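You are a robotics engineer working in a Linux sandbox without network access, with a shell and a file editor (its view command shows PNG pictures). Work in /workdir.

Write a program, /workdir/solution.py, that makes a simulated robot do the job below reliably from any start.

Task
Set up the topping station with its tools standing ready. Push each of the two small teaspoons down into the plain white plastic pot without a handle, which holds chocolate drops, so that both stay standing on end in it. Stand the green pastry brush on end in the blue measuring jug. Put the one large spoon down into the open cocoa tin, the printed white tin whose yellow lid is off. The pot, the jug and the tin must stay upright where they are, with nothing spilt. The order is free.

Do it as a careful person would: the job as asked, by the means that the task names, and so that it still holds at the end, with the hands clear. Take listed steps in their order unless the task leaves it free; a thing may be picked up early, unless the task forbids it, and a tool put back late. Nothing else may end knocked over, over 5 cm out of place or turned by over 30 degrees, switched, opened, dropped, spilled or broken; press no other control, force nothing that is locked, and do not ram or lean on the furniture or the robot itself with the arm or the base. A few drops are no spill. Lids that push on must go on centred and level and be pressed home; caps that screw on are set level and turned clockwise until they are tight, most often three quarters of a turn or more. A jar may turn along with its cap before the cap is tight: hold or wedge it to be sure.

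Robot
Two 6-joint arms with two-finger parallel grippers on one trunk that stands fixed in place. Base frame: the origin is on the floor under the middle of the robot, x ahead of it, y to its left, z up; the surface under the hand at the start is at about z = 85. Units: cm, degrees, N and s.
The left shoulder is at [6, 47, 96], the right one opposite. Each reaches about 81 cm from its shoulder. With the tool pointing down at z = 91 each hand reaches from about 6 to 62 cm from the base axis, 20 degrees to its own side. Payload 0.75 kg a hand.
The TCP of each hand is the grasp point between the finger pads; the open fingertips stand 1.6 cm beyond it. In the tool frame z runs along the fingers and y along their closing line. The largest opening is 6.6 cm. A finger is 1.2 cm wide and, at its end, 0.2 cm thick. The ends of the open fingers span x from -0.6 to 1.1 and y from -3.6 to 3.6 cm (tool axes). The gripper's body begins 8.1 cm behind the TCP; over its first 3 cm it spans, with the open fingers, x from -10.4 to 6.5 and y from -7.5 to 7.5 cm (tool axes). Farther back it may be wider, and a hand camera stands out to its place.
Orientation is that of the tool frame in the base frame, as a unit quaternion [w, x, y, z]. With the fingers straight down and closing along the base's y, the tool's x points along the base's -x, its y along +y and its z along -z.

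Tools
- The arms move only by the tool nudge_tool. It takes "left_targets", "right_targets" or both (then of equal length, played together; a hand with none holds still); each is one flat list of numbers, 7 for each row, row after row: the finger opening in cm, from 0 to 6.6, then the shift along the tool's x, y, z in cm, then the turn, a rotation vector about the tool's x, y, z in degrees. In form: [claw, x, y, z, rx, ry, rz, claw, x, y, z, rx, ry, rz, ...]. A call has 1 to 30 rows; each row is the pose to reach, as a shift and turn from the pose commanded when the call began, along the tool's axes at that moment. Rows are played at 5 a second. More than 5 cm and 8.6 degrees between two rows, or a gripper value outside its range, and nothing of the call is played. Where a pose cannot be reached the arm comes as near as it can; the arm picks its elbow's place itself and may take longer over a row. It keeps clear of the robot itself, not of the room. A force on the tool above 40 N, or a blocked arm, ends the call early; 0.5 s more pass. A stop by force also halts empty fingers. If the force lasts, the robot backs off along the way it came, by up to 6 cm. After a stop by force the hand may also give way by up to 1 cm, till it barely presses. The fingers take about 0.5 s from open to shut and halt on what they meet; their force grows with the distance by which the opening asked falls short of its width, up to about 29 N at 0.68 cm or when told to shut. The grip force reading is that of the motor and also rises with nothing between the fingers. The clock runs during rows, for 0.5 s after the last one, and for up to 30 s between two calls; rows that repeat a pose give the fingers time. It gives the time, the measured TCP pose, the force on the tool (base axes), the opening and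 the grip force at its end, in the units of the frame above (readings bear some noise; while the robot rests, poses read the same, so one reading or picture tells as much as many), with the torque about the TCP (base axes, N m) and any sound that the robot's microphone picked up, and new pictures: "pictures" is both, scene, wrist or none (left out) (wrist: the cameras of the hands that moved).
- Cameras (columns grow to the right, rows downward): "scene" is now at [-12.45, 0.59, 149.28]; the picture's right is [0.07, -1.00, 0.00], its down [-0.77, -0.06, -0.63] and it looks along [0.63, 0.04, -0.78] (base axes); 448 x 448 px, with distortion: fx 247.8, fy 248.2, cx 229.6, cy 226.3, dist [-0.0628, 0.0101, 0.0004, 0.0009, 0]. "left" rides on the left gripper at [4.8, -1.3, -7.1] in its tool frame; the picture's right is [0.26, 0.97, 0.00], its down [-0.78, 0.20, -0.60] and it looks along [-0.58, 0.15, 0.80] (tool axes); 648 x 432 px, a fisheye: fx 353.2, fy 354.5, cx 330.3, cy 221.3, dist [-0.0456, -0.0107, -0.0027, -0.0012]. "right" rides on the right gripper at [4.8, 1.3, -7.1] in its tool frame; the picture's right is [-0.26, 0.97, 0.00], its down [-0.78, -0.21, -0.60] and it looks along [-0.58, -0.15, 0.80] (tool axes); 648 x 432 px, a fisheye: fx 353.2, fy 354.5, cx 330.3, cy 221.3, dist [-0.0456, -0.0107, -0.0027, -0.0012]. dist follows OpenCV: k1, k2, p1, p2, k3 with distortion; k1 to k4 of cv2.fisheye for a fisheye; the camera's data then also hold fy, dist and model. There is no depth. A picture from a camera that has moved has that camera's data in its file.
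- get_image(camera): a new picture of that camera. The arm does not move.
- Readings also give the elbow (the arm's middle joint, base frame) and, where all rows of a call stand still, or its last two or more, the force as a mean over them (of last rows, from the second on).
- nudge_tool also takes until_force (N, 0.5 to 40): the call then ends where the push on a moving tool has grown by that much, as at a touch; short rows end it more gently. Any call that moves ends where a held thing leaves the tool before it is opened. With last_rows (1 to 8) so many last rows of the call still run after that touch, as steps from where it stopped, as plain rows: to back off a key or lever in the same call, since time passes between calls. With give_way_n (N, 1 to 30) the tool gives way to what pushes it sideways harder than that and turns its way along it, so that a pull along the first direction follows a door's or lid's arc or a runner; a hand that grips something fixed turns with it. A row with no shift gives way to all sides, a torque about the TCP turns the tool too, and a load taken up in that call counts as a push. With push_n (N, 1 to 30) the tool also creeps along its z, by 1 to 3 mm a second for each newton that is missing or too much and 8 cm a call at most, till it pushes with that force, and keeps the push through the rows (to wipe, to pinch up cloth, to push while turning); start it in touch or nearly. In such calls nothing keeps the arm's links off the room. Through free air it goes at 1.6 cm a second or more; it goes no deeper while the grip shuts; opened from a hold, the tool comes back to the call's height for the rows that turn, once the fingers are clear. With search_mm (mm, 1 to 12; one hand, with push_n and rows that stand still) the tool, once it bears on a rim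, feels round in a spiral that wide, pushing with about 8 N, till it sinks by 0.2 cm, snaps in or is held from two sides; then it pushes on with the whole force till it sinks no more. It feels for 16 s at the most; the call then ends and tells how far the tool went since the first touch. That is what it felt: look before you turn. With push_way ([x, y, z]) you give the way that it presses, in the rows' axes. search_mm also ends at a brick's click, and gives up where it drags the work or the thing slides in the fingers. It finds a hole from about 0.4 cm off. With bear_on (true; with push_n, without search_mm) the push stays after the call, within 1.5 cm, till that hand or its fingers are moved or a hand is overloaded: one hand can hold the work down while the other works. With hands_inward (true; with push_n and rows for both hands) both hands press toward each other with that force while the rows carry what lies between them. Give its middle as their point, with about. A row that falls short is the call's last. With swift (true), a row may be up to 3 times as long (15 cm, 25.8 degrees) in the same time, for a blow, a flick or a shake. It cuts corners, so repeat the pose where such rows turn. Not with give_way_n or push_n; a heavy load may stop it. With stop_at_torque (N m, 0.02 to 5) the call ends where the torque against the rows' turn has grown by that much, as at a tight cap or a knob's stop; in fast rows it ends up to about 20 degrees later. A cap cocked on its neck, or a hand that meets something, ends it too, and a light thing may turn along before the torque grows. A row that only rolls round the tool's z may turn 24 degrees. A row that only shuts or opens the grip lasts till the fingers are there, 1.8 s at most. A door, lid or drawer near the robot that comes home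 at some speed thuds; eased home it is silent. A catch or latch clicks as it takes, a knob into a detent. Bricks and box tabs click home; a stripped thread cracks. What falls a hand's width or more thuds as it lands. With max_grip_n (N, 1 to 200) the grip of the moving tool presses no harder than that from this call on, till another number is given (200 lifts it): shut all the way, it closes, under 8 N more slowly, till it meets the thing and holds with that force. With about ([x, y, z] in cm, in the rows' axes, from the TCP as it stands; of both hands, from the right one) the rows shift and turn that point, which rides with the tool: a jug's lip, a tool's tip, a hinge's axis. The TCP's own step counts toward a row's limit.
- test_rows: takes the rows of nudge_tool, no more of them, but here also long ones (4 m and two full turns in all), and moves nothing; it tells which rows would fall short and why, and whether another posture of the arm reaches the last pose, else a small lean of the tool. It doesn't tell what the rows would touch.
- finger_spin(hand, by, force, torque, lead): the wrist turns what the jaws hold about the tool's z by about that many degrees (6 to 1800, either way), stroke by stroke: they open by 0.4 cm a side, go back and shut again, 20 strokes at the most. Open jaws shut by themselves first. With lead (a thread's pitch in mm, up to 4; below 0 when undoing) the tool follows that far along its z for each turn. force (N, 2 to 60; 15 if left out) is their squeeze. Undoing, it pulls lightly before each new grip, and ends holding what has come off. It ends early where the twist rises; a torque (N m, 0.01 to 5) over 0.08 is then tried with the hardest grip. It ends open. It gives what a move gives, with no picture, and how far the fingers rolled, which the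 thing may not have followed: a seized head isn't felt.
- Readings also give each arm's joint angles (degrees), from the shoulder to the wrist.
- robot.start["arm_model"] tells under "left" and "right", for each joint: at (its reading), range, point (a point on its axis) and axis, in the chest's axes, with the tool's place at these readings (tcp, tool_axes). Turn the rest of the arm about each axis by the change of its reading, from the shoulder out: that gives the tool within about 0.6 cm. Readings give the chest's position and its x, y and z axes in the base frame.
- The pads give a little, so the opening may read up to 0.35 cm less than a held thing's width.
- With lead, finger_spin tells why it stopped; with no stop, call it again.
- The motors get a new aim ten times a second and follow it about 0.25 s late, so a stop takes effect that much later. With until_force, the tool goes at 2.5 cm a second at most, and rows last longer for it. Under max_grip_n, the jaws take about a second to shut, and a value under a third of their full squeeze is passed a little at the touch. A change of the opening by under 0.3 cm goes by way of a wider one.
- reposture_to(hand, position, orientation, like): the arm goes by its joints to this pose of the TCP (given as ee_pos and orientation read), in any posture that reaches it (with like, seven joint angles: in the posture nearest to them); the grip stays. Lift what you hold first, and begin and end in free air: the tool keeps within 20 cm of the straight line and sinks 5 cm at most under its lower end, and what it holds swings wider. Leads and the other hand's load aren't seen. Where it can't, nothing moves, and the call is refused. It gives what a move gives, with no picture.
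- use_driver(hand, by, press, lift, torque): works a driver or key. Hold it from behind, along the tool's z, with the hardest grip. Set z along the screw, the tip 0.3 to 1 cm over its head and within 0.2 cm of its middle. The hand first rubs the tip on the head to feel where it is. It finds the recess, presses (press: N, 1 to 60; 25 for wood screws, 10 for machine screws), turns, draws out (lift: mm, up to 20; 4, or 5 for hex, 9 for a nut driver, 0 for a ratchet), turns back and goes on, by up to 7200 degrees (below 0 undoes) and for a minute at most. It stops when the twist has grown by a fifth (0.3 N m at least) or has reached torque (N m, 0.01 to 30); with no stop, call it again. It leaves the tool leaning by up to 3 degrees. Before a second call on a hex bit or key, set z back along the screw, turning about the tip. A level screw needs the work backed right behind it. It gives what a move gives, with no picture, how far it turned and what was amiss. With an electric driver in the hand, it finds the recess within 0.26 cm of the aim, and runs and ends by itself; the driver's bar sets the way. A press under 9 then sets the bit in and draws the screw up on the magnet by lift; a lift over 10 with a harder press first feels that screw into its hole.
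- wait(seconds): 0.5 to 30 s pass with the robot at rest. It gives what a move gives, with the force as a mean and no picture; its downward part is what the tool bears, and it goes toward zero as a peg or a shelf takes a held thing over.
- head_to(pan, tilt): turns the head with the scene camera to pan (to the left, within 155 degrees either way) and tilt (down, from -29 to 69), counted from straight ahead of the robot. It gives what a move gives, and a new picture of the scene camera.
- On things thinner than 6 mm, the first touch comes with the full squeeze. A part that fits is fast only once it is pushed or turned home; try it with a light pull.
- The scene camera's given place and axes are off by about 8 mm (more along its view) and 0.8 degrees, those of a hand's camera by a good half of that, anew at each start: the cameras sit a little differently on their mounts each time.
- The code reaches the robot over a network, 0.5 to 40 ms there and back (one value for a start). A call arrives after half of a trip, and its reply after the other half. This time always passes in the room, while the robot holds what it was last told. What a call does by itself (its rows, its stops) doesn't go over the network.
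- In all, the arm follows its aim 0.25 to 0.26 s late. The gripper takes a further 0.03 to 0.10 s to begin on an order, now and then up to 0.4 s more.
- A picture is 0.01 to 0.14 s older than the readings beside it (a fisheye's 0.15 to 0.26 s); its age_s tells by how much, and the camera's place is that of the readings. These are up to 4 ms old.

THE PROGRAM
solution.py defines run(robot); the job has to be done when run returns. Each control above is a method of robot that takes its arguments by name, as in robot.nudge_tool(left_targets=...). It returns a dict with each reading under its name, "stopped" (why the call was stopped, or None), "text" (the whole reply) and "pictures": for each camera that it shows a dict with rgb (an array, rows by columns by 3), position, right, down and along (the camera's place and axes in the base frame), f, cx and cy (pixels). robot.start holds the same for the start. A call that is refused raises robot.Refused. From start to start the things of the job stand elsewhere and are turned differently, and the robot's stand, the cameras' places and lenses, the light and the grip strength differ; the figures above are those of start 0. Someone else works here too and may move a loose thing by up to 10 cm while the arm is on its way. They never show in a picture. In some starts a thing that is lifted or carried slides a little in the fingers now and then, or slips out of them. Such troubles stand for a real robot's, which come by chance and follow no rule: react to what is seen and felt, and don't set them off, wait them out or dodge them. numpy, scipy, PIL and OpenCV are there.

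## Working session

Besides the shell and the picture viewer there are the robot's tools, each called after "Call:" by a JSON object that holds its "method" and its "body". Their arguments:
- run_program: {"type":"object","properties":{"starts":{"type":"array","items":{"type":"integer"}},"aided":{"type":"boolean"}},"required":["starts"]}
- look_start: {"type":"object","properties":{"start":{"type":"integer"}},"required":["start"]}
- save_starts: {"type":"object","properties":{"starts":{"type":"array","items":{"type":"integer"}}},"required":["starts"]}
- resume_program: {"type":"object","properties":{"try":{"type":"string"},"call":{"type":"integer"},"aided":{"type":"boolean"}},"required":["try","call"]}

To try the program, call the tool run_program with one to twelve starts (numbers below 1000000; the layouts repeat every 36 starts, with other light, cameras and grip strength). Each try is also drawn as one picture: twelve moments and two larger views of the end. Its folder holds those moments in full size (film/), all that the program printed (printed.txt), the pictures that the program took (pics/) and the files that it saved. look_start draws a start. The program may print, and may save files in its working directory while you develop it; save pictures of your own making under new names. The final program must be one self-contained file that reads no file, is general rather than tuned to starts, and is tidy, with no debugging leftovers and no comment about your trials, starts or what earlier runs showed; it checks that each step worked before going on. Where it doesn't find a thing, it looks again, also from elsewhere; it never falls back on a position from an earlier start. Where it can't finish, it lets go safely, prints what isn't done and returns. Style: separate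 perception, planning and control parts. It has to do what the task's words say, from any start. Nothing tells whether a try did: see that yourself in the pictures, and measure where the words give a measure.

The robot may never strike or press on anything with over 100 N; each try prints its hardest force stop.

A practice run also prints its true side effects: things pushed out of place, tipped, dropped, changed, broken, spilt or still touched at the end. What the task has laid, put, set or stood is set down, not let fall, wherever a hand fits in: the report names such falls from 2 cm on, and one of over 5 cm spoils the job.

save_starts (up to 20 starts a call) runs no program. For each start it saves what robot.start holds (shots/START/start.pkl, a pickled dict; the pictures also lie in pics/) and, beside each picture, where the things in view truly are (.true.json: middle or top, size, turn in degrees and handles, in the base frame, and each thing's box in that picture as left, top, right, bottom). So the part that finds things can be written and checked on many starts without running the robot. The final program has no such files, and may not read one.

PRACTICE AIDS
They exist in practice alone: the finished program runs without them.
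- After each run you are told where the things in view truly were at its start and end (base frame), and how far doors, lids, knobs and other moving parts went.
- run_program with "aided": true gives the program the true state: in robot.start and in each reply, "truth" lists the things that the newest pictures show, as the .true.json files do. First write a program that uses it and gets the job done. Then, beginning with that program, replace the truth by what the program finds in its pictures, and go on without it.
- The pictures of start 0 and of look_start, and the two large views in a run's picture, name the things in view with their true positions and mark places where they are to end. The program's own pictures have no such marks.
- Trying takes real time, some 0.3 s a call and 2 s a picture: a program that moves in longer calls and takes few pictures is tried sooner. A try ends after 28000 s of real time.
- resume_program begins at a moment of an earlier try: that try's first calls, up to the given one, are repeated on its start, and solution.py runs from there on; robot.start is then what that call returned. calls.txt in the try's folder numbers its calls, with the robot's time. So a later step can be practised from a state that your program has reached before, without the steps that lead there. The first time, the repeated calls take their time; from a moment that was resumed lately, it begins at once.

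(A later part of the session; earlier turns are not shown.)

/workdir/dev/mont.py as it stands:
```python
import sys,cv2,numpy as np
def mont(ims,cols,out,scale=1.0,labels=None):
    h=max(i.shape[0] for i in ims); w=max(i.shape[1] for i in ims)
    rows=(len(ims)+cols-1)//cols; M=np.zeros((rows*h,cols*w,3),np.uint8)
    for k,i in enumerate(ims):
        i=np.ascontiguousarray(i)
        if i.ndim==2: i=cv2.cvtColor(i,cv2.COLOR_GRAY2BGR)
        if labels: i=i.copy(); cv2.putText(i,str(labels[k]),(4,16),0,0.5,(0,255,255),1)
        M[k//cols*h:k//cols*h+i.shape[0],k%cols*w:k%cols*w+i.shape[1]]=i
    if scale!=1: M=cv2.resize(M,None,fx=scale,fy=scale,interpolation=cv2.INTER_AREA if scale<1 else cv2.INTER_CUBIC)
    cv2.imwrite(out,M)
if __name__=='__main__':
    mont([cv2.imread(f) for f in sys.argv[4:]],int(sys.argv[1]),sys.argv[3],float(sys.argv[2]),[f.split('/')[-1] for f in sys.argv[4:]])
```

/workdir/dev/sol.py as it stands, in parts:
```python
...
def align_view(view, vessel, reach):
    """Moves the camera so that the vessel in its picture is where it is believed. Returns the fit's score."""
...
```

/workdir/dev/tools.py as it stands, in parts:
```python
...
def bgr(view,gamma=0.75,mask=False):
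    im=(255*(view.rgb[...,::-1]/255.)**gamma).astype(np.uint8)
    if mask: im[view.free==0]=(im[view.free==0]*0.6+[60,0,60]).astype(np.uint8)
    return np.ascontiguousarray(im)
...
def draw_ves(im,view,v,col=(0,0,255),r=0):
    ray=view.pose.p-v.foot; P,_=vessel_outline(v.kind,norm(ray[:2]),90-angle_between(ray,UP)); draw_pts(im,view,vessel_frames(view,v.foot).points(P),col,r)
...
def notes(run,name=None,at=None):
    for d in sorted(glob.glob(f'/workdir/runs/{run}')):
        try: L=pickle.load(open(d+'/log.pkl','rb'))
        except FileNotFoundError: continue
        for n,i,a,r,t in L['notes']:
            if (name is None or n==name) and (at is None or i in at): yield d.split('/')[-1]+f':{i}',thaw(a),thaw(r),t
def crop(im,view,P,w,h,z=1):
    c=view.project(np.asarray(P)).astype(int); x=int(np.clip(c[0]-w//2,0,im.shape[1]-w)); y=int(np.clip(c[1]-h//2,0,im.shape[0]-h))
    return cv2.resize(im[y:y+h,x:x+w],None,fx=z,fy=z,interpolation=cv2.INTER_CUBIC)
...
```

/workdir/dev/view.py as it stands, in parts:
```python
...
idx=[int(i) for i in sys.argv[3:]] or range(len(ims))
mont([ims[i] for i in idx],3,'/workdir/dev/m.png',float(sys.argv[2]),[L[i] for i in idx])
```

```bash
cd /workdir && ls dev runs; cat dev/logger.py; cat dev/tools.py
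```

```text
dev:
base.py
build.sh
e1.py
e2.py
e3.py
e4.py
e5.py
e6.py
e7.py
ed.py
held.pkl
logger.py
m.png
mont.py
o1.txt
o2.txt
only_brush.py
overlay.py
sheet0.png
sheet1.png
sheet2.png
sheet3.png
sol.py
sol_old.py
solution_013.py
solution_019_clean.py
src_020
survey.py
survey.txt
t1.py
t2.py
t3.py
t4.py
t5.py
t6.py
t7.py
t8.py
t9.py
t_E.py
t_bare.py
t_block.py
t_creep.py
t_dbg.py
t_end.py
t_far.py
t_held.py
t_inhand.py
t_log.py
t_ord2.py
t_order.py
t_plan.py
t_rand.py
t_scene.py
t_show.py
t_side.py
t_vis.py
t_vis2.py
tools.py
view.py
x.py

runs:
002_start1
004_start0
005_start0
006_start0
007_start0
008_start22
008_start34
008_start5
008_start8
009_start27
009_start35
010_start0
010_start27
010_start3
010_start35
011_start0
011_start22
011_start28
011_start8
012_start0
012_start13
012_start27
012_start32
013_start38
013_start39
013_start41
013_start49
013_start51
013_start58
013_start64
013_start67
014_start38
015_start58
016_start58
017_start103
017_start40
017_start50
017_start74
018_start40
018_start43
018_start45
018_start47
018_start50
018_start74
019_start102
019_start105
019_start73
019_start78
019_start79
019_start80
019_start82
019_start84
019_start88
019_start90
019_start92
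019_start95
020_start17
020_start19
020_start20
020_start25
020_start26
020_start29
021_start106
021_start114
021_start19
021_start25
021_start28
021_start29


import pickle as _pk, traceback as _tb, time as _time
np.set_printoptions(precision=1,suppress=True,linewidth=200)
def freeze(x):
    if isinstance(x,View): return ('@View',{k:freeze(v) for k,v in x.__dict__.items() if k in('pose','focal','centre','dist','fisheye','blur')},cv2.imencode('.png',x.free)[1],x.src,x.zoom)
    if isinstance(x,(VesselKind,UtensilKind)): return ('@Kind',x.name)
    if isinstance(x,(Pose,Vessel,Utensil,Table,Plan,Room)): return ('@Obj',type(x).__name__,{k:freeze(v) for k,v in x.__dict__.items()})
    if isinstance(x,dict): return ('@Dict',[(freeze(k),freeze(v)) for k,v in x.items()])
    if isinstance(x,(list,tuple)): return type(x)(freeze(v) for v in x)
    if isinstance(x,np.ndarray): return x.copy()
    if isinstance(x,(int,float,str,bool,type(None),np.generic)): return x
    return None
_vinit=View.__init__
def _vi(s,picture,zoom=1): _vinit(s,picture,zoom); s.src=picture; s.zoom=zoom
View.__init__=_vi
class Logged:
    def __init__(s,robot): s.robot=robot; s.start=robot.start; s.Refused=robot.Refused; s.log=[('start',{},robot.start)]; s.notes=[]; s.lines=[]; s.truth=None
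    def __getattr__(s,n):
        def f(**k):
            r=getattr(s.robot,n)(**k); s.log.append((n,k,{a:b for a,b in r.items()})); s.truth=r.get('truth',s.truth) if r.get('pictures') else s.truth; return r
        return f
    def save(s): _pk.dump(dict(log=s.log,notes=s.notes),open('log.pkl','wb')); open('trace.txt','w').write('\n'.join(s.lines)+'\n')
_run=run
Job.ROUNDS=14
def run(robot):
    R=Logged(robot)
    def say(t): R.lines.append(f'[{len(R.log)-1}] {t}')
    def spy(owner,name,show,keep=True):
        f=getattr(owner,name) if owner else globals()[name]
        def g(*a,**k):
            pre=freeze(a) if keep else None; r=f(*a,**k)
            if keep: R.notes.append((name,len(R.log)-1,pre,freeze(r),R.truth))
            t=show(r,*a,**k)
            if t: say(t)
            return r
        setattr(owner,name,g) if owner else globals().__setitem__(name,g)
    def tr(names): return ' '.join(f"{t['name'][:9]}{t['centre']}t{t['tilt']}" for t in R.truth or () if t['name'] in names and t['centre'][2]>87)
    def rel(kind):
        T=R.truth or (); v=[t for t in T if t['name'].endswith(kind.vessel.name)]; u=[t for t in T if t['name'].split()[-1]==kind.name and t['centre'][2]>88]
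        if not(v and u): return None,None
        u=max(u,key=lambda t:t['centre'][2]); foot=np.array([*v[0]['centre'][:2],85])-(1.5*heading(v[0]['yaw']) if kind is BRUSH else 0)
        return np.array(u['centre'])-foot,u['tilt']
    spy(None,'refit_close',lambda r,v,g,p,reach,lw: f"   handle {r.score:.2f} {g.pose.inverse().point(r.at(p))[:2]-[p,0]} {wrapped(r.yaw-g.yaw):.0f} z{g.pose.p[2]:.1f}"+('' if lw else ' frozen'))
    spy(None,'align_view',lambda r,v,ves,reach: f"   align {r:.2f}")
    spy(None,'vessel_sureness',lambda r,v,ves: f"   sure {r:.2f}" if r<0.38 else None,False)
    spy(None,'fit_side',lambda r,v,b,g,cl: f"   side {r.score:.2f} off {r.at(g.kind.hold)-g.at(g.kind.hold)} rot {rotvec_of(r.pose.R@g.pose.R.T)[:2]}")
    spy(None,'fit_distance',lambda r,v,b,g,e: f"   dist {r.score:.2f} off {r.at(g.kind.hold)-g.at(g.kind.hold)} rot {rotvec_of(r.pose.R@g.pose.R.T)[:2]}")
    spy(None,'plan_showing',lambda r,k,room,load,e,views,tried: f"   show d{r.point(load.tip)-e.point(load.tip)} r{rotvec_of(r.R@e.R.T)} gap {sight_gaps(*body_balls(k,k.solve(r)[0],finger_balls(.8)),views[0].pose.p,r.points(load.front())).min():.1f}",False)
    def meas(r,s):
        if not r: return '   UNSEEN'
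        t,tilt=rel(s.kind); u=Utensil(s.kind,s.arm.tool.shifted(s.error)@s.arm.load.pose); m=u.pose.point([s.kind.length/2,0,0.5*s.kind.height(s.kind.head)+0.15+0.13*(s.kind is BRUSH)])-s.vessel.foot
        return f"   belief{r} {m} tilt {angle_between(u.pose.R[:,2],UP):.0f}"+(f" ERR {m-t} true tilt {tilt}" if t is not None else '')
    spy(Insertion,'measure',meas,False)
    spy(None,'fit_standing',lambda r,v,b,ves,g: f"   standing {r.score:.2f} lean {angle_between(r.pose.R[:,0],-UP):.0f} placed {g.middle-ves.foot} true {rel(g.kind)}")
    spy(Table,'utensils_in',lambda r,s,v,k,a: ('   wrist ' if v.fisheye else ' scene ')+' '.join(f'{u.kind.name[0]}{u.score:.2f}({u.middle[0]:.0f},{u.middle[1]:.0f},{u.yaw:.0f})' for u in r[:6]))
    spy(Table,'note_vessels',lambda r,s,v: ' vessels '+' '.join(f'{k.name}{x.score:.2f}{(x.foot-s.shift)[:2]}' for k,x in s.vessels.items())+f' shift {s.shift[:2]}')
    spy(Job,'plan',lambda p,s,u: f" plan {u.kind.name} {p.hand} side {np.sign(p.grasp.R[0,0]):.0f} tilt {np.degrees(np.arcsin(p.grasp.R[0,2])):.0f} roll {np.degrees(np.arcsin(p.grasp.R[1,2])):.0f} hold {hold_of(p.grasp):.1f} cost {p.cost:.1f} {'RELAY' if p.relay else ''}",False)
    spy(Insertion,"lower",lambda r,s: f"   lowered {s.arm.tool.p-s.bottom.p} open {s.arm.opening} error {s.error}",False)
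    spy(None,'plan_stand',lambda r,*a: f"   stand cost {r[1]:.1f}" if len(a)>5 and a[5] is None else None,False)
    spy(None,'take',lambda r,st,arm,u,g: f"  taken {arm.opening} hold {hold_of(arm.grasp):.1f}",False)
    _ti=Trouble.__init__
    def ti(s,*a): _ti(s,*a); say('TROUBLE '+str(a))
    Trouble.__init__=ti
    try: _run(R)
    except Exception: print(_tb.format_exc()[-900:])
    finally: R.save()
import sys,pickle,json,time; sys.path.insert(0,'/workdir/dev')
from sol import *
from mont import mont
np.set_printoptions(precision=2,suppress=True,linewidth=200)
def draw_pts(im,view,P,col=(0,0,255),r=0):
    for u,v in view.project(np.asarray(P).reshape(-1,3)):
        if abs(u)<3000 and abs(v)<3000: cv2.circle(im,(int(round(u)),int(round(v))),r,col,-1)
def bgr(view,gamma=0.75,mask=False):
    im=(255*(view.rgb[...,::-1]/255.)**gamma).astype(np.uint8)
    if mask: im[view.free==0]=(im[view.free==0]*0.6+[60,0,60]).astype(np.uint8)
    return np.ascontiguousarray(im)
def draw_ut(im,view,u,col=(0,0,255),r=0): draw_pts(im,view,u.pose.points(flat_outline(u.kind,1)[0]),col,r)
def draw_ves(im,view,v,col=(0,0,255),r=0):
    ray=view.pose.p-v.foot; P,_=vessel_outline(v.kind,norm(ray[:2]),90-angle_between(ray,UP)); draw_pts(im,view,vessel_frames(view,v.foot).points(P),col,r)
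def truth_things(T):
    U=[];V={}
    for t in T:
        c=np.array(t['centre'],float); n=t['name']
        k={'teaspoon':TEASPOON,'spoon':SPOON,'pastry brush':BRUSH}.get(n)
        if k and not (k is BRUSH and c[0]>54):
            R=turn_z(t['yaw']); U.append(Utensil(k,Pose(np.array([*c[:2],85])-R[:,0]*k.length/2,R)))
        k={'cocoa tin':TIN,'chocolate drop pot':POT,'measuring jug':JUG}.get(n)
        if k: V[k]=Vessel(k,np.array([*c[:2],85])-(1.5*heading(t['yaw']) if k is JUG else 0),handle_bearings=(t['yaw'],) if k is JUG else ())
    return U,V
def shot(s):
    st=pickle.load(open(f'/workdir/shots/{s}/start.pkl','rb')); T={}
    for c in('scene','left','right'):
        for t in json.load(open(f'/workdir/shots/{s}/pics/000_{c}.true.json'))['things']: T[(t['name'],tuple(t['centre']))]=t
    return st,*truth_things(T.values())
def tool_of(r,h):
    q=r[h+'_orientation']; return Pose(np.array(r[h+'_ee_pos']),Rotation.from_quat([*q[1:],q[0]]).as_matrix())
import sol as _sol, glob
def thaw(x):
    if isinstance(x,tuple) and x and isinstance(x[0],str) and x[0][:1]=='@':
        if x[0]=='@Kind': return {k.name:k for k in (POT,TIN,JUG,TEASPOON,SPOON,BRUSH)}[x[1]]
        if x[0]=='@Dict': return {thaw(k):thaw(v) for k,v in x[1]}
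        if x[0]=='@View':
            v=View(x[3],x[4]); v.__dict__.update({k:thaw(a) for k,a in x[1].items()}); v.free=cv2.imdecode(x[2],0); return v
        o=object.__new__(getattr(_sol,x[1])); o.__dict__.update({k:thaw(v) for k,v in x[2].items()}); return o
    if isinstance(x,(list,tuple)): return type(x)(thaw(v) for v in x)
    return x
def notes(run,name=None,at=None):
    for d in sorted(glob.glob(f'/workdir/runs/{run}')):
        try: L=pickle.load(open(d+'/log.pkl','rb'))
        except FileNotFoundError: continue
        for n,i,a,r,t in L['notes']:
            if (name is None or n==name) and (at is None or i in at): yield d.split('/')[-1]+f':{i}',thaw(a),thaw(r),t
def crop(im,view,P,w,h,z=1):
    c=view.project(np.asarray(P)).astype(int); x=int(np.clip(c[0]-w//2,0,im.shape[1]-w)); y=int(np.clip(c[1]-h//2,0,im.shape[0]-h))
    return cv2.resize(im[y:y+h,x:x+w],None,fx=z,fy=z,interpolation=cv2.INTER_CUBIC)
def _job(a):
    d,name,f,every=a; out=[]
    for j,x in enumerate(notes(d,name)):
        if j%every==0:
            r=f(*x)
            if r is not None: out.append(r)
    return out
def pmap(f,run,name,every=1):
    from multiprocessing import Pool
    ds=[d.split('/')[-1] for r in run.split() for d in sorted(glob.glob(f'/workdir/runs/{r}'))]
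    cv2.setNumThreads(1)
    with Pool(2,maxtasksperchild=1) as p: return [x for o in p.map(_job,[(d,name,f,every) for d in ds],1) for x in o]
def readings(L,i):
    rd={}
    for n,k,r in L[max(0,i-12):i+1]: rd.update(r)
    return rd
```

```bash
cd /workdir && cat runs/021_start25/trace.txt; echo; cat runs/021_start25/printed.txt; echo ------; cat runs/021_start106/trace.txt; cat runs/021_start106/printed.txt
```

```text
[4]  vessels jug0.70[58.1 -5. ] tin0.63[50.2 22. ] pot0.41[69.1 15.3] shift [0. 0.]
[4]  scene t0.43(29,15,19) t0.42(44,10,47) s0.36(38,39,-122) b0.30(39,-17,-88)
[4]  plan teaspoon left side 1 tilt 20 roll 0 hold 3.1 cost 3.3 
[6]    wrist s0.31(28,14,-177) s0.27(44,6,-156) s0.16(25,22,87) t0.16(23,11,98)
[6] TROUBLE ('it is not where it seemed to be',)
[8]  vessels jug0.69[58.1 -5. ] tin0.62[50.2 22. ] pot0.43[70.3 15.2] shift [0. 0.]
[8]  scene t0.44(29,15,20) t0.39(44,10,46) s0.37(38,39,-122) b0.29(39,-17,-89)
[8]  plan teaspoon left side 1 tilt 20 roll 0 hold 3.1 cost 5.0 
[10]    wrist t0.56(45,8,42) t0.32(33,15,-162)
[10]  plan teaspoon left side 1 tilt 20 roll 0 hold 3.1 cost 6.8 
[12]    handle 0.79 [-0.6  0.8] -0 z85.0
[16]    handle 0.72 [-0.2 -0. ] -1 z85.0
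[25]    handle 0.84 [ 0.2 -0. ] -1 z85.4
[28]   taken 0.73 hold 2.9
[28]    stand cost 2.6
[30]    align 0.45
[30]    show d[0. 0. 0.] r[0. 0. 0.] gap 4.1
[34]    side 0.41 off [ 1.8 -0.8  1.2] rot [0.5 0.5]
[34]    dist 0.25 off [ 0.3  0.6 -0.3] rot [ 1.3 -0.7]
[34]    belief2 [ 2.8  1.9 23.2] tilt 97 ERR [0.6 0.5 0.2] true tilt 97
[37]    side 0.33 off [-0.1  0.   0.6] rot [0.9 1. ]
[37]    dist 0.15 off [-1.  -2.2  0.8] rot [ 0.5 -0.2]
[37]    belief1 [ 0.3  1.6 23.4] tilt 98 ERR [0.3 0.5 0.7] true tilt 99
[58]    lowered [-0.1  0.   1.1] open 0.73 error [ 2.1 -0.2  1.5]
[61]    standing 0.16 lean 16 placed [0.4 3.2 8.4] true (array([0. , 3.4, 7.5]), 110)
[65]  vessels jug0.69[58.1 -5. ] tin0.65[50.3 22. ] pot0.43[70.  15.2] shift [-0.6 -1.4]
[65]  scene t0.41(29,13,20) s0.34(37,37,-122) b0.30(39,-18,-89) s0.16(71,20,-160)
[65]  plan teaspoon left side 1 tilt 28 roll 0 hold 3.1 cost 5.3 
[67]    wrist t0.44(30,13,11) t0.18(25,22,85) t0.16(23,5,-92)
[67]  plan teaspoon left side 1 tilt 28 roll 0 hold 3.1 cost 5.9 
[69]    handle 0.64 [-0.9  0.5] -0 z85.0
[72]    handle 0.68 [-0.6 -0.1] -1 z85.0
[80]    handle 0.80 [ 0.1 -0.1] 1 z85.5
[83]   taken 0.75 hold 3.0
[83]    stand cost 6.0
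[85]    align 0.65
[85]    show d[-6.6  6.1  3. ] r[  4.7   8.9 -23.9] gap 3.0
[89]    side 0.55 off [-0.  -0.  -0.5] rot [2.5 3.8]
[89]    dist 0.43 off [ 0.  -0.5  0.7] rot [-6.2 -0.1]
[89]    belief2 [-6.7  3.4 26.1] tilt 85 ERR [-0.3  0.5 -0.1] true tilt 84
[92]    side 0.52 off [ 0.5 -0.1 -1.3] rot [0.4 1.3]
[92]    dist 0.11 off [-0.1 -0.5 -0.1] rot [ 3.7 -0.8]
[92]    belief1 [-0.2 -1.7 21.6] tilt 93 ERR [-0.2 -0.2 -0.5] true tilt 92
[95]    side 0.47 off [-0.   0.   0.4] rot [0.3 0.6]
[95]    dist 0.19 off [0.  0.2 0.1] rot [-1.7  0.4]
[95]    belief1 [-0.2 -1.7 23.3] tilt 89 ERR [-0.2  0.2 -0.2] true tilt 89
[118]    lowered [ 0.2 -0.3 -0.2] open 0.75 error [ 0.5 -0.6 -0.8]
[121]    standing 0.26 lean 17 placed [ 0.1 -3.4  7.2] true (array([ 0.9, -3.4,  7.3]), 85)
[125]  vessels jug0.70[58.1 -5. ] tin0.64[50.3 22. ] pot0.38[70.5 15.8] shift [-0.5 -1.3]
[125]  scene s0.36(38,37,-122) b0.30(39,-18,-88) t0.17(67,10,169)
[125]  plan brush right side 1 tilt -4 roll 0 hold 3.4 cost 4.6 
[127]    wrist b0.55(39,-17,-84)
[127]  plan brush right side 1 tilt 5 roll 0 hold 3.4 cost 3.5 
[129]    handle 0.67 [0.3 1.3] -1 z85.0
[133]    handle 0.72 [0.1 0.1] 1 z85.0
[143]    handle 0.64 [-0.   0.1] -1 z85.3
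[146]   taken 2.21 hold 3.6
[146]    stand cost 0.8
[148]    align 0.53
[148]    show d[0. 0. 0.] r[0. 0. 0.] gap 6.9
[152]    side 0.58 off [-0.1 -0.1 -1.6] rot [-3.   2.3]
[152]    dist 0.69 off [ 0.1 -0.1  0.2] rot [3.3 1.5]
[152]    belief2 [-1.7 -1.9 28.5] tilt 96 ERR [-0.3  0.6 -0.9] true tilt 97
[155]    side 0.57 off [-0.1 -0.1  0.5] rot [ 0.3 -0.2]
[155]    dist 0.72 off [ 0.1 -0.2 -0. ] rot [0.8 0.4]
[155]    belief2 [-1.1 -2.2 30.2] tilt 98 ERR [-0.4  0.3 -0.3] true tilt 98
[181]    lowered [ 0.1 -0.2 -0.1] open 2.21 error [-0.1 -0.5 -0.9]
[184]    standing 0.76 lean 8 placed [-2.  -3.6 10.7] true (array([-1.8, -4. , 10.7]), 98)
[188]  vessels jug0.66[58.1 -5. ] tin0.64[50.3 22. ] pot0.39[70.5 15.8] shift [-0.4 -1. ]
[188]  scene s0.34(38,38,-122) t0.19(30,-58,-145)
[188]  plan spoon left side 1 tilt 14 roll 0 hold 5.6 cost 0.1 
[190]    wrist s0.54(39,40,-123) t0.16(25,31,79)
[190]  plan spoon left side 1 tilt 14 roll 0 hold 5.6 cost 0.1 
[192]    handle 0.31 [2.4 0.8] -3 z85.0
[195]    handle 0.17 [-0.   1.8] -3 z85.0
[195] TROUBLE ('the spoon is no longer under the hand',)
[199]  vessels jug0.66[58.1 -5. ] tin0.63[50.3 22. ] pot0.40[70.5 15.8] shift [-0.3 -0.9]
[199]  scene s0.34(36,29,-119) t0.17(31,-58,-146)
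[199]  plan spoon left side -1 tilt 23 roll 0 hold 5.6 cost 0.2 
[201]    wrist s0.49(36,31,-127) t0.17(25,30,-83)
[201]  plan spoon left side -1 tilt 23 roll 0 hold 5.6 cost 0.2 
[203]    handle 0.43 [ 0.2 -0.4] 1 z85.0
[206]    handle 0.41 [ 0.9 -0.1] -2 z85.0
[218]    handle 0.52 [-0.   0.6] -0 z84.5 frozen
[221]   taken 0.99 hold 5.8
[221]    stand cost 0.0
[224]    align 0.68
[224]    show d[0. 0. 0.] r[0. 0. 0.] gap 5.1
[228]    side 0.53 off [0.6 0.  0.7] rot [-2.3  3.2]
[228]    dist 0.54 off [ 0.  -0.1  0.3] rot [-2.  -0.1]
[228]    belief2 [ 0.3 -0.6 27.8] tilt 97 ERR [-0.1 -0.4 -0.4] true tilt 101
[231]    side 0.58 off [ 0.   0.  -0.1] rot [-0.   0.1]
[231]    dist 0.55 off [-0.   0.4 -0.1] rot [-1.4 -0. ]
[231]    belief2 [ 0.4  0.1 26.7] tilt 95 ERR [-0.1 -0.  -0.5] true tilt 97
[253]    lowered [ 0.5  0.  -0.2] open 0.99 error [0.6 0.3 0.8]
[256]    standing 0.29 lean 7 placed [0.7 0.1 9.6] true (array([ 1. , -1.3,  9.8]), 81)
[261]  vessels jug0.65[58.1 -5. ] tin0.63[50.3 22. ] pot0.39[70.5 15.8] shift [-0.4 -0.7]
[261]  scene t0.30(70,23,-162) t0.17(30,-58,-143) t0.16(47,17,159)
[261] TROUBLE ('no hand gets at it',)
[262]  vessels jug0.65[58.1 -5. ] tin0.63[50.3 22. ] pot0.41[70.5 15.8] shift [-0.4 -0.7]
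[262]  scene t0.37(72,24,-172) t0.18(31,-58,-147)
[262] TROUBLE ('no hand gets at it',)
[263]  vessels jug0.66[58.1 -5. ] tin0.62[50.2 22. ] pot0.41[70.5 15.8] shift [-0.4 -0.7]
[263]  scene t0.40(72,24,-171) t0.18(30,-58,-145)
[263]  plan teaspoon right side 1 tilt 0 roll 0 hold 5.0 cost 12.6 RELAY
[265]    wrist t0.31(31,-73,141) t0.24(28,-61,-109) t0.24(47,-57,138) t0.22(23,-74,89) t0.22(34,-66,80) t0.17(44,-59,165)
[265]  plan teaspoon right side 1 tilt 0 roll 0 hold 5.0 cost 12.9 RELAY
[267]    wrist t0.33(45,-76,-155) t0.28(31,-73,135) t0.25(47,-89,104) t0.21(34,-62,-111)
[267]  plan teaspoon right side 1 tilt 0 roll 0 hold 5.0 cost 12.9 RELAY
[269]    handle 0.50 [3.1 0.9] -3 z85.0
[271] TROUBLE ('the right arm was stopped: stopped in row 5 (right hand): the force on the tool passed its limit at 41 N (the readings are from after the stop); the commanded pose is now the measured one',)
[274]  vessels jug0.65[58. -5.] tin0.64[50.3 22. ] pot0.36[70.5 16. ] shift [-0.4 -0.7]
[274]  scene t0.41(72,25,-172) t0.18(46,17,164) t0.17(30,-59,-140) t0.16(68,10,177)
[274] TROUBLE ('no hand gets at it',)
[275]  vessels jug0.66[58.1 -5. ] tin0.63[50.2 22. ] pot0.40[70.5 15.6] shift [-0.4 -0.7]
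[275]  scene t0.37(72,25,-172) t0.16(46,17,149)
[277]  scene t0.32(72,23,-171)
[278] TROUBLE ('no hand gets at it',)
[279]  vessels jug0.62[58.1 -5. ] tin0.64[50.2 22. ] pot0.44[70.5 15.7] shift [-0.4 -0.7]
[279]  scene t0.33(70,24,-167) t0.17(31,-57,-147)
[281]  scene t0.43(70,22,-171)
[283]  scene 
[285]  scene t0.32(70,24,-163) t0.21(26,-64,73)
[287]    wrist t0.22(25,7,-101) t0.20(23,-12,-105) t0.17(27,31,-100)
[289]  plan teaspoon left side 1 tilt 12 roll 0 hold 3.1 cost 8.3 
[291]    wrist t0.16(21,3,83) t0.15(24,2,-90)
[291] TROUBLE ('it is not where it seemed to be',)
[293]  vessels jug0.63[58.1 -4.9] tin0.64[50.3 22. ] pot0.44[70.6 15.9] shift [-0.4 -0.7]
[293]  scene t0.28(70,24,-162)
[295]  scene t0.27(72,23,-175) t0.26(69,10,-174)
[296] TROUBLE ('no hand gets at it',)
[297]  vessels jug0.65[58.1 -5. ] tin0.63[50.1 22. ] pot0.46[70.6 15.8] shift [-0.4 -0.7]
[297]  scene t0.47(70,24,-167)
[299]  scene t0.26(73,22,-174)
[301]  scene t0.43(72,26,-167)
[303]  scene t0.16(32,-57,-156)
[305]    wrist t0.27(25,10,-100) t0.25(27,43,91) t0.19(20,29,-99) t0.17(26,27,-100) t0.15(24,-7,-87)
[307]  plan teaspoon left side 1 tilt 20 roll 0 hold 3.1 cost 7.8 
[309]    wrist t0.15(23,27,90)
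[309] TROUBLE ('it is not where it seemed to be',)

teaspoon: it is not where it seemed to be
spoon: the spoon is no longer under the hand
teaspoon: no hand gets at it
teaspoon: no hand gets at it
teaspoon: the right arm was stopped: stopped in row 5 (right hand): the force on the tool passed its limit at 41 N (the readings are from after the stop); the commanded pose is now the measured one
teaspoon: no hand gets at it
teaspoon: no hand gets at it
teaspoon: it is not where it seemed to be
teaspoon: no hand gets at it
teaspoon: it is not where it seemed to be
Not done: a teaspoon is not in the pot.
------
[4]  vessels jug0.67[ 67.3 -10.5] tin0.64[71.5 28. ] pot0.45[67.  8.] shift [0. 0.]
[4]  scene t0.49(51,9,-70) t0.37(26,9,98) b0.36(31,-11,-154) s0.28(49,36,-128)
[4]  plan teaspoon left side 1 tilt 20 roll 0 hold 3.1 cost 2.8 
[6]    wrist t0.52(51,9,-69) s0.24(34,-8,23)
[6]  plan teaspoon left side 1 tilt 20 roll 0 hold 3.1 cost 2.8 
[8]    handle 0.69 [-0.  -0.3] 0 z85.0
[11]    handle 0.78 [-0.  -0.1] -1 z85.0
[24]    handle 0.88 [ 0.1 -0.1] -0 z84.7
[27] TROUBLE ('the left arm was stopped: stopped in row 8 (left hand): the held thing left the tool; the commanded pose is now the measured one',)
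[32]  vessels jug0.65[ 67.3 -10.5] tin0.62[71.5 28. ] pot0.47[67.  8.] shift [-0.3 -0. ]
[32]  scene t0.37(26,9,97) b0.36(31,-11,-153) s0.32(49,36,-128) t0.30(51,10,-74)
[32]  plan teaspoon left side 1 tilt 20 roll 0 hold 3.1 cost 4.1 
[34]    wrist t0.44(27,8,98) t0.24(24,-2,-86) t0.23(23,12,94)
[34]  plan teaspoon right side 1 tilt 24 roll 0 hold 5.0 cost 7.4 RELAY
[37]    wrist t0.47(25,6,94)
[37]  plan teaspoon left side -1 tilt 0 roll 0 hold 5.0 cost 7.0 RELAY
[40]    wrist t0.47(27,8,96)
[40]  plan teaspoon left side -1 tilt 0 roll 0 hold 5.0 cost 7.0 RELAY
[42]    handle 0.70 [0.  0.2] 1 z85.0 frozen
[46]    handle 0.61 [0.  0.1] -0 z85.0 frozen
[56]    handle 0.63 [0.  0.2] 1 z84.9 frozen
[59]   taken 0.63 hold 5.0
[77]  vessels jug0.65[ 67.3 -10.5] tin0.62[71.5 28. ] pot0.47[67.  8.] shift [-0.2 -0.9]
[77]  scene b0.35(30,-12,-152) s0.31(49,34,-124) t0.29(51,9,-73) s0.28(37,9,42)
[77]  plan teaspoon left side 1 tilt 20 roll 0 hold 3.1 cost 2.9 
[79]    wrist t0.55(51,11,-69) s0.23(33,-8,20) t0.21(40,9,26)
[79]  plan teaspoon left side 1 tilt 20 roll 0 hold 3.1 cost 2.8 
[81]    handle 0.75 [-0.1 -0.3] 1 z85.0
[84]    handle 0.81 [ 0.3 -0.1] -1 z85.0
[95]    handle 0.86 [-0.  -0.2] 0 z84.8
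[98]   taken 0.72 hold 3.2
[98]    stand cost 3.1
[100]    align 0.27
[100]    show d[0. 0. 0.] r[0. 0. 0.] gap 2.8
[104]    sure 0.31
[104]    side 0.43 off [ 0.7 -0.1  2.1] rot [-21.7 -20.8]
[104]    side 0.54 off [ 1.3 -0.2  1.5] rot [-14.2 -13.6]
[104]    dist 0.26 off [-0.1 -0.5  0. ] rot [ 4.4 -1.4]
[104]    dist 0.38 off [-0.3 -1.1  0.6] rot [ 1.  -0.3]
[104]    belief2 [ 0.3 -1.6 25.3] tilt 110 ERR [ 0.6 -0.8  1.7] true tilt 107
[107]    sure 0.36
[107]    side 0.52 off [-0.7  0.1 -0.9] rot [-2.9 -3. ]
[107]    side 0.46 off [-1.4  0.2  0.2] rot [-11.  -11.2]
[107]    dist 0.32 off [ 0.   0.2 -0.4] rot [ 2.7 -0.5]
[107]    dist 0.28 off [ 0.5  2.7 -2. ] rot [ 2.  -0.4]
[107]    belief2 [-2.   1.1 21.6] tilt 102 ERR [ 0.2 -0.4  0.3] true tilt 95
[110]    sure 0.32
[110]    side 0.45 off [ 0.1 -0.   0.2] rot [0.2 0.2]
[110]    side 0.43 off [-0.1  0.   1.1] rot [-1.2 -1.5]
[110]    dist 0.42 off [-0.  -0.2 -0.2] rot [ 3.  -0.6]
[110]    dist 0.32 off [ 0.1  0.3 -0.7] rot [ 5.9 -1.1]
[110]    belief2 [-1.6  0.4 22.8] tilt 102 ERR [ 0.3 -0.3  0.6] true tilt 92
[128]    lowered [ 0.  -0.1  1. ] open 0.12 error [ 0.3 -1.2  0.9]
[131]    standing 0.29 lean 28 placed [-3.3  0.5  8.3] true (array([-2. ,  2.4,  7.2]), 73)
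[135]  vessels jug0.64[ 67.3 -10.5] tin0.62[71.5 28. ] pot0.40[67.1  8. ] shift [-0.6 -0.3]
[135]  scene b0.37(31,-11,-152) s0.31(49,35,-128) s0.28(37,10,41)
[137]  scene t0.40(38,10,41) s0.38(48,35,-126)
[138]  plan teaspoon left side -1 tilt 36 roll 0 hold 3.1 cost 4.5 
[140]    wrist t0.58(39,10,42) s0.25(48,34,-121)
[140]  plan teaspoon left side -1 tilt 36 roll 0 hold 3.1 cost 4.6 
[142]    handle 0.67 [-0.1  0.3] -2 z85.0
[146]    handle 0.68 [-0.   0.1] 0 z85.0
[156]    handle 0.53 [-0.5 -0.1] 0 z85.3
[165]    handle 0.54 [-0.  0.] -0 z85.3
[168]   taken 0.75 hold 3.0
[168]    stand cost 4.0
[170]    align 0.23
[170] TROUBLE ('the pot is not seen from the side',)
[174]  vessels jug0.66[ 67.3 -10.4] tin0.58[71.7 28. ] pot0.43[68.2  8.1] shift [-0.4 -0.4]
[174]  scene b0.40(30,-12,-152) s0.34(49,36,-128) s0.15(30,-9,20)
[174]    stand cost 5.2
[176]    align 0.16
[176] TROUBLE ('the pot is not seen from the side',)
[180]  vessels jug0.66[ 67.4 -10.4] tin0.57[71.7 28. ] pot0.41[68.3  8.1] shift [-0.4 -0.4]
[180]  scene b0.38(30,-12,-154) s0.31(49,36,-128) s0.17(30,-9,18)
[180]    stand cost 5.4
[182]    align 0.15
[182] TROUBLE ('the pot is not seen from the side',)
[186]  vessels jug0.67[ 67.4 -10.4] tin0.60[71.7 28. ] pot0.41[68.3  8.2] shift [-0.4 -0.4]
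[186]  scene b0.38(30,-12,-152) s0.33(49,36,-127) s0.18(30,-9,20)
[186] TROUBLE ('the vessels do not stand still',)
[214]  vessels jug0.65[ 67.4 -10.4] tin0.58[71.7 27.9] pot0.42[68.1  8.2] shift [-0.4 -0.4]
[214]  scene b0.40(30,-12,-152) s0.35(49,36,-128) t0.34(31,31,-80)
[214]  plan brush right side 1 tilt 5 roll 0 hold 3.4 cost 1.0 
[216]    wrist b0.66(30,-14,-156)
[216]  plan brush right side 1 tilt 5 roll 0 hold 3.4 cost 1.0 
[218]    handle 0.75 [-1.  -0.8] -1 z85.0
[222]    handle 0.75 [-0.1 -0.2] 0 z85.0
[233]    handle 0.73 [-0.1 -0.1] 0 z85.0
[236]   taken 2.25 hold 3.4
[236]    stand cost 0.9
[238]    align 0.49
[238]    show d[0. 0. 0.] r[0. 0. 0.] gap 6.4
[239] TROUBLE ('the right arm was stopped: stopped in row 12 (right hand): the held thing left the tool; the commanded pose is now the measured one',)
[244]  vessels jug0.67[ 67.4 -10.4] tin0.62[71.7 28.1] pot0.45[68.1  8.2] shift [-0.4 -0.5]
[244]  scene b0.37(63,15,-126) t0.34(31,30,-80) s0.32(49,35,-128)
[244] TROUBLE ('no hand gets at it',)
[245]  vessels jug0.66[ 67.4 -10.4] tin0.61[71.7 28.1] pot0.45[68.   8.2] shift [-0.4 -0.5]
[245]  scene s0.35(49,35,-128) b0.35(63,15,-127) t0.34(31,30,-80)
[245]  plan spoon left side 1 tilt 14 roll 0 hold 5.6 cost 0.1 
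[247]    wrist t0.62(31,31,-76) s0.54(48,35,-125) t0.20(65,49,-85)
[247]  plan spoon left side 1 tilt 14 roll 0 hold 5.6 cost 0.1 
[249]    handle 0.80 [0.4 0. ] -0 z85.0
[252]    handle 0.83 [0.  0.1] -0 z85.0
[263]    handle 0.84 [0.1 0. ] 0 z84.8
[266]   taken 0.96 hold 5.6
[266]    stand cost 0.3
[268]    align 0.63
[268]    show d[0. 0. 0.] r[0. 0. 0.] gap 3.2
[272]    side 0.54 off [ 1.2 -0.7 -0.4] rot [-5.2 -7.5]
[272]    dist 0.45 off [ 0.8  1.  -0.5] rot [ 0.1 -0.1]
[272]    belief2 [ 2.8 -0.3 25.8] tilt 101 ERR [ 0.2 -0.3 -0.8] true tilt 102
[277]    side 0.52 off [ 0.1 -0.   0.1] rot [0.2 0.2]
[277]    dist 0.48 off [-0.1 -0.1 -0.1] rot [ 1.3 -0.8]
[277]    belief2 [ 0.3  0.4 27.1] tilt 94 ERR [ 0.4 -0.1 -0.7] true tilt 95
[299]    lowered [ 0.3  0.  -0.6] open 0.99 error [ 2.   0.2 -0.8]
[302]    standing 0.19 lean 4 placed [ 0.1 -0.1  9.3] true (array([ 0.7, -0.1,  9.9]), 83)
[306]  vessels jug0.67[ 67.4 -10.4] tin0.59[71.6 27.9] pot0.44[68.1  8.2] shift [-0.8 -0.7]
[306]  scene t0.36(31,30,-80) b0.34(62,15,-127)
[306]  plan teaspoon left side 1 tilt 20 roll 0 hold 3.1 cost 11.7 
[308]    wrist t0.50(31,31,-78) s0.15(23,30,87)
[308]  plan teaspoon left side 1 tilt 20 roll 0 hold 3.1 cost 11.7 
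[310]    handle 0.81 [ 0.4 -0.1] 0 z85.0
[313]    handle 0.84 [ 0.2 -0.1] -1 z85.0
[324]    handle 0.84 [-0.2 -0.1] 1 z84.7
[327]   taken 0.72 hold 3.4
[327]    stand cost 13.3
[329]    align 0.20
[329] TROUBLE ('the pot is not seen from the side',)
[333]  vessels jug0.67[ 67.3 -10.4] tin0.59[71.6 27.9] pot0.45[67.9  8.2] shift [-0.9 -0.6]
[333]  scene b0.34(62,15,-127)
[333]    stand cost 13.2
[335]    align 0.24
[335] TROUBLE ('the pot is not seen from the side',)
[339]  vessels jug0.68[ 67.4 -10.4] tin0.58[71.7 28.1] pot0.45[68.   8.1] shift [-0.9 -0.6]
[339]  scene b0.35(62,15,-126)
[339]    stand cost 13.2
[341]    align 0.19
[341] TROUBLE ('the pot is not seen from the side',)
[345]  vessels jug0.66[ 67.4 -10.4] tin0.60[71.7 28.1] pot0.45[68.   8.1] shift [-0.9 -0.6]
[345]  scene b0.33(62,15,-126)
[345] TROUBLE ('the vessels do not stand still',)
[373]  vessels jug0.66[ 67.4 -10.4] tin0.59[71.7 27.9] pot0.45[68.1  8.2] shift [-0.9 -0.6]
[373]  scene b0.37(62,15,-127) t0.35(31,30,-79)
[373]  plan teaspoon left side 1 tilt 36 roll 0 hold 3.1 cost 12.4 
[375]    wrist t0.48(30,31,-78)
[375]  plan teaspoon left side 1 tilt 36 roll 0 hold 3.1 cost 12.4 
[377]    handle 0.74 [ 0.2 -0.3] -2 z85.0
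[380]    handle 0.81 [ 0.1 -0.1] 0 z85.0
[391]    handle 0.74 [ 0.2 -0.1] -0 z84.7
[394]   taken 0.75 hold 2.9
[394]    stand cost 11.1
[396]    align 0.16
[396] TROUBLE ('the pot is not seen from the side',)
[400]  vessels jug0.67[ 67.2 -10.4] tin0.60[71.6 28.1] pot0.42[68.   8.1] shift [-0.9 -0.6]
[400]  scene b0.37(62,15,-126)
[400]    stand cost 11.0
[402]    align 0.19
[402] TROUBLE ('the pot is not seen from the side',)
[406]  vessels jug0.67[ 67.4 -10.4] tin0.59[71.5 28. ] pot0.46[68.   8.1] shift [-0.9 -0.6]
[406]  scene b0.33(62,15,-127)
[406]    stand cost 11.1
[408]    align 0.16
[408] TROUBLE ('the pot is not seen from the side',)
[412]  vessels jug0.67[ 67.4 -10.4] tin0.58[71.5 27.9] pot0.46[68.   8.1] shift [-0.9 -0.6]
[412]  scene b0.36(62,15,-127)
[412] TROUBLE ('the vessels do not stand still',)
[440]  vessels jug0.66[ 67.4 -10.4] tin0.59[71.5 28. ] pot0.45[68.   8.1] shift [-0.9 -0.6]
[440]  scene t0.37(31,30,-76) b0.36(62,15,-127)
[440] TROUBLE ('no hand gets at it',)
[441]  vessels jug0.66[ 67.4 -10.4] tin0.58[71.7 28. ] pot0.42[68.   8.3] shift [-0.9 -0.6]
[441]  scene t0.36(31,30,-76) b0.35(62,15,-126)
[443]  scene b0.38(61,15,-126)
[445]  scene b0.31(63,15,-128)
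[447]  scene b0.33(62,15,-125)
[449]    wrist 
[452]    wrist 
[455]    wrist 
[458]    wrist 
[461]    wrist b0.33(64,14,-129)
[465]    wrist 
[469]    wrist b0.26(66,20,38)
[472]    wrist 
[474] TROUBLE ('it or its vessel is not found',)
[475]  vessels jug0.68[ 67.5 -10.5] tin0.58[71.5 28.2] pot0.44[68.   8.1] shift [-0.9 -0.6]
[475]  scene b0.36(62,15,-126) t0.35(31,30,-77)
[475]  plan teaspoon left side -1 tilt 28 roll 0 hold 3.1 cost 13.0 
[477]    wrist t0.53(31,31,-78)
[477]  plan teaspoon left side -1 tilt 28 roll 0 hold 3.1 cost 13.0 
[479]    handle 0.72 [ 0.  -0.6] 0 z85.0
[482]    handle 0.60 [ 0.3 -0.1] -0 z85.0
[493]    handle 0.57 [0.5 0.1] -1 z84.8
[496]   taken 0.78 hold 2.8
[496]    stand cost 11.5
[498]    align 0.15
[498] TROUBLE ('the pot is not seen from the side',)
[502]  vessels jug0.68[ 67.5 -10.5] tin0.59[71.5 28.1] pot0.43[68.   8.1] shift [-0.9 -0.6]
[502]  scene b0.38(62,15,-125)
[502]    stand cost 11.5
[504]    align 0.20
[504] TROUBLE ('the pot is not seen from the side',)
[508]  vessels jug0.66[ 67.5 -10.5] tin0.59[71.4 28.1] pot0.41[68.   8.1] shift [-0.9 -0.6]
[508]  scene b0.36(62,15,-125)
[508]    stand cost 11.5
[510]    align 0.17
[510] TROUBLE ('the pot is not seen from the side',)
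[514]  vessels jug0.67[ 67.5 -10.5] tin0.59[71.5 28.1] pot0.41[68.   8.1] shift [-0.9 -0.6]
[514]  scene b0.38(62,15,-125)
[514] TROUBLE ('the vessels do not stand still',)
[543]  vessels jug0.67[ 67.5 -10.5] tin0.59[71.4 28.1] pot0.40[68.  8.] shift [-0.9 -0.6]
[543]  scene b0.39(62,15,-126) t0.33(31,31,-78)
[543]  plan teaspoon left side 1 tilt 20 roll 0 hold 3.1 cost 11.6 
[545]    wrist t0.55(31,31,-77)
[545]  plan teaspoon left side 1 tilt 20 roll 0 hold 3.1 cost 11.6 
[547]    handle 0.84 [ 0.6 -0.1] -1 z85.0
[550]    handle 0.84 [ 0.2 -0.1] -1 z85.0
[560]    handle 0.87 [-0. -0.] -0 z84.8
[563]   taken 0.75 hold 3.3
[563]    stand cost 10.8
[565]    align 0.19
[565] TROUBLE ('the pot is not seen from the side',)
[569]  vessels jug0.66[ 67.5 -10.5] tin0.60[71.4 28.1] pot0.42[68.   8.1] shift [-1.  -0.6]
[569]  scene b0.38(62,15,-125)
[569]    stand cost 10.8
[571]    align 0.25
[571] TROUBLE ('the pot is not seen from the side',)
[575]  vessels jug0.68[ 67.5 -10.5] tin0.60[71.4 28.1] pot0.42[68.   8.1] shift [-1.  -0.6]
[575]  scene b0.35(62,15,-126)
[575]    stand cost 10.8
[577]    align 0.24
[577] TROUBLE ('the pot is not seen from the side',)
[581]  vessels jug0.70[ 67.5 -10.5] tin0.59[71.5 28.2] pot0.41[67.8  8. ] shift [-1.  -0.6]
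[581]  scene b0.37(62,15,-126)
[581] TROUBLE ('the vessels do not stand still',)
[610]  vessels jug0.66[ 67.5 -10.5] tin0.60[71.5 28.2] pot0.41[67.8  8.1] shift [-1.  -0.6]
[610]  scene b0.38(62,15,-126) t0.37(30,29,-78)
[610]  plan teaspoon left side -1 tilt 36 roll 0 hold 3.1 cost 12.2 
[612]    wrist t0.47(31,31,-79) t0.25(24,32,84) s0.24(21,15,87) s0.23(21,30,88)
[612]  plan teaspoon left side -1 tilt 36 roll 0 hold 3.1 cost 12.2 
[614]    handle 0.69 [ 0.3 -0.9] -1 z85.0
[617]    handle 0.60 [0.3 0. ] -0 z85.0
[629]    handle 0.50 [0.6 0.1] 0 z84.7
[638]    handle 0.51 [0. 0.] 0 z84.8
[641] TROUBLE ('the left arm was stopped: stopped in row 8 (left hand): the held thing left the tool; the commanded pose is now the measured one',)
teaspoon: the left arm was stopped: stopped in row 8 (left hand): the held thing left the tool; the commanded pose is now the measured one
teaspoon: the vessels do not stand still
brush: the right arm was stopped: stopped in row 12 (right hand): the held thing left the tool; the commanded pose is now the measured one
brush: no hand gets at it
teaspoon: the vessels do not stand still
teaspoon: the vessels do not stand still
brush: no hand gets at it
brush: it or its vessel is not found
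teaspoon: the vessels do not stand still
teaspoon: the vessels do not stand still
teaspoon: the left arm was stopped: stopped in row 8 (left hand): the held thing left the tool; the commanded pose is now the measured one
Not done: a teaspoon is not in the pot.
Not done: a brush is not in the jug.
Not confirmed: a spoon was let go in the tin, but not seen standing.
```

```bash
cd /workdir && cat dev/mont.py dev/ed.py dev/build.sh && cat > dev/t_al.py <<'E'
from tools import *
ims=[]
for tag,(v,ves,reach),r,T in notes('021_start106','align_view',at=(100,170,176,329,396,498)):
    im=bgr(v,mask=True); draw_ves(im,v,ves,(0,255,255),1); sc=align_view(v,ves,reach); draw_ves(im,v,ves,(0,0,255),1)
    im=crop(im,v,ves.mouth,330,300,1.5); cv2.putText(im,f'{tag} {sc:.2f}',(5,20),0,0.6,(0,255,0),2); ims.append(im)
cv2.imwrite('/workdir/dev/m.png',np.vstack([np.hstack(ims[:3]),np.hstack(ims[3:6])]))
E
rm -f dev/m.png; dev/build.sh dev/logger.py; cd dev && OMP_NUM_THREADS=1 timeout 500 python t_al.py
```

```text
import sys,cv2,numpy as np
def mont(ims,cols,out,scale=1.0,labels=None):
    h=max(i.shape[0] for i in ims); w=max(i.shape[1] for i in ims)
    rows=(len(ims)+cols-1)//cols; M=np.zeros((rows*h,cols*w,3),np.uint8)
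    for k,i in enumerate(ims):
        i=np.ascontiguousarray(i)
        if i.ndim==2: i=cv2.cvtColor(i,cv2.COLOR_GRAY2BGR)
        if labels: i=i.copy(); cv2.putText(i,str(labels[k]),(4,16),0,0.5,(0,255,255),1)
        M[k//cols*h:k//cols*h+i.shape[0],k%cols*w:k%cols*w+i.shape[1]]=i
    if scale!=1: M=cv2.resize(M,None,fx=scale,fy=scale,interpolation=cv2.INTER_AREA if scale<1 else cv2.INTER_CUBIC)
    cv2.imwrite(out,M)
if __name__=='__main__':
    mont([cv2.imread(f) for f in sys.argv[4:]],int(sys.argv[1]),sys.argv[3],float(sys.argv[2]),[f.split('/')[-1] for f in sys.argv[4:]])
def edit(p,*pairs):
    p='/workdir/'+p; s=open(p).read()
    for a,b in pairs:
        if isinstance(a,tuple):
            i=s.index(a[0]); j=s.index(a[1],i) if a[1] else len(s); s=s[:i]+b+s[j:]
        else:
            assert a in s,(p,a); s=s.replace(a,b)
    open(p,'w').write(s)
#!/bin/bash
# build.sh [extra dev file]
cd /workdir; cat src/*.py $1 > solution.py; cat src/*.py > dev/sol.py
```

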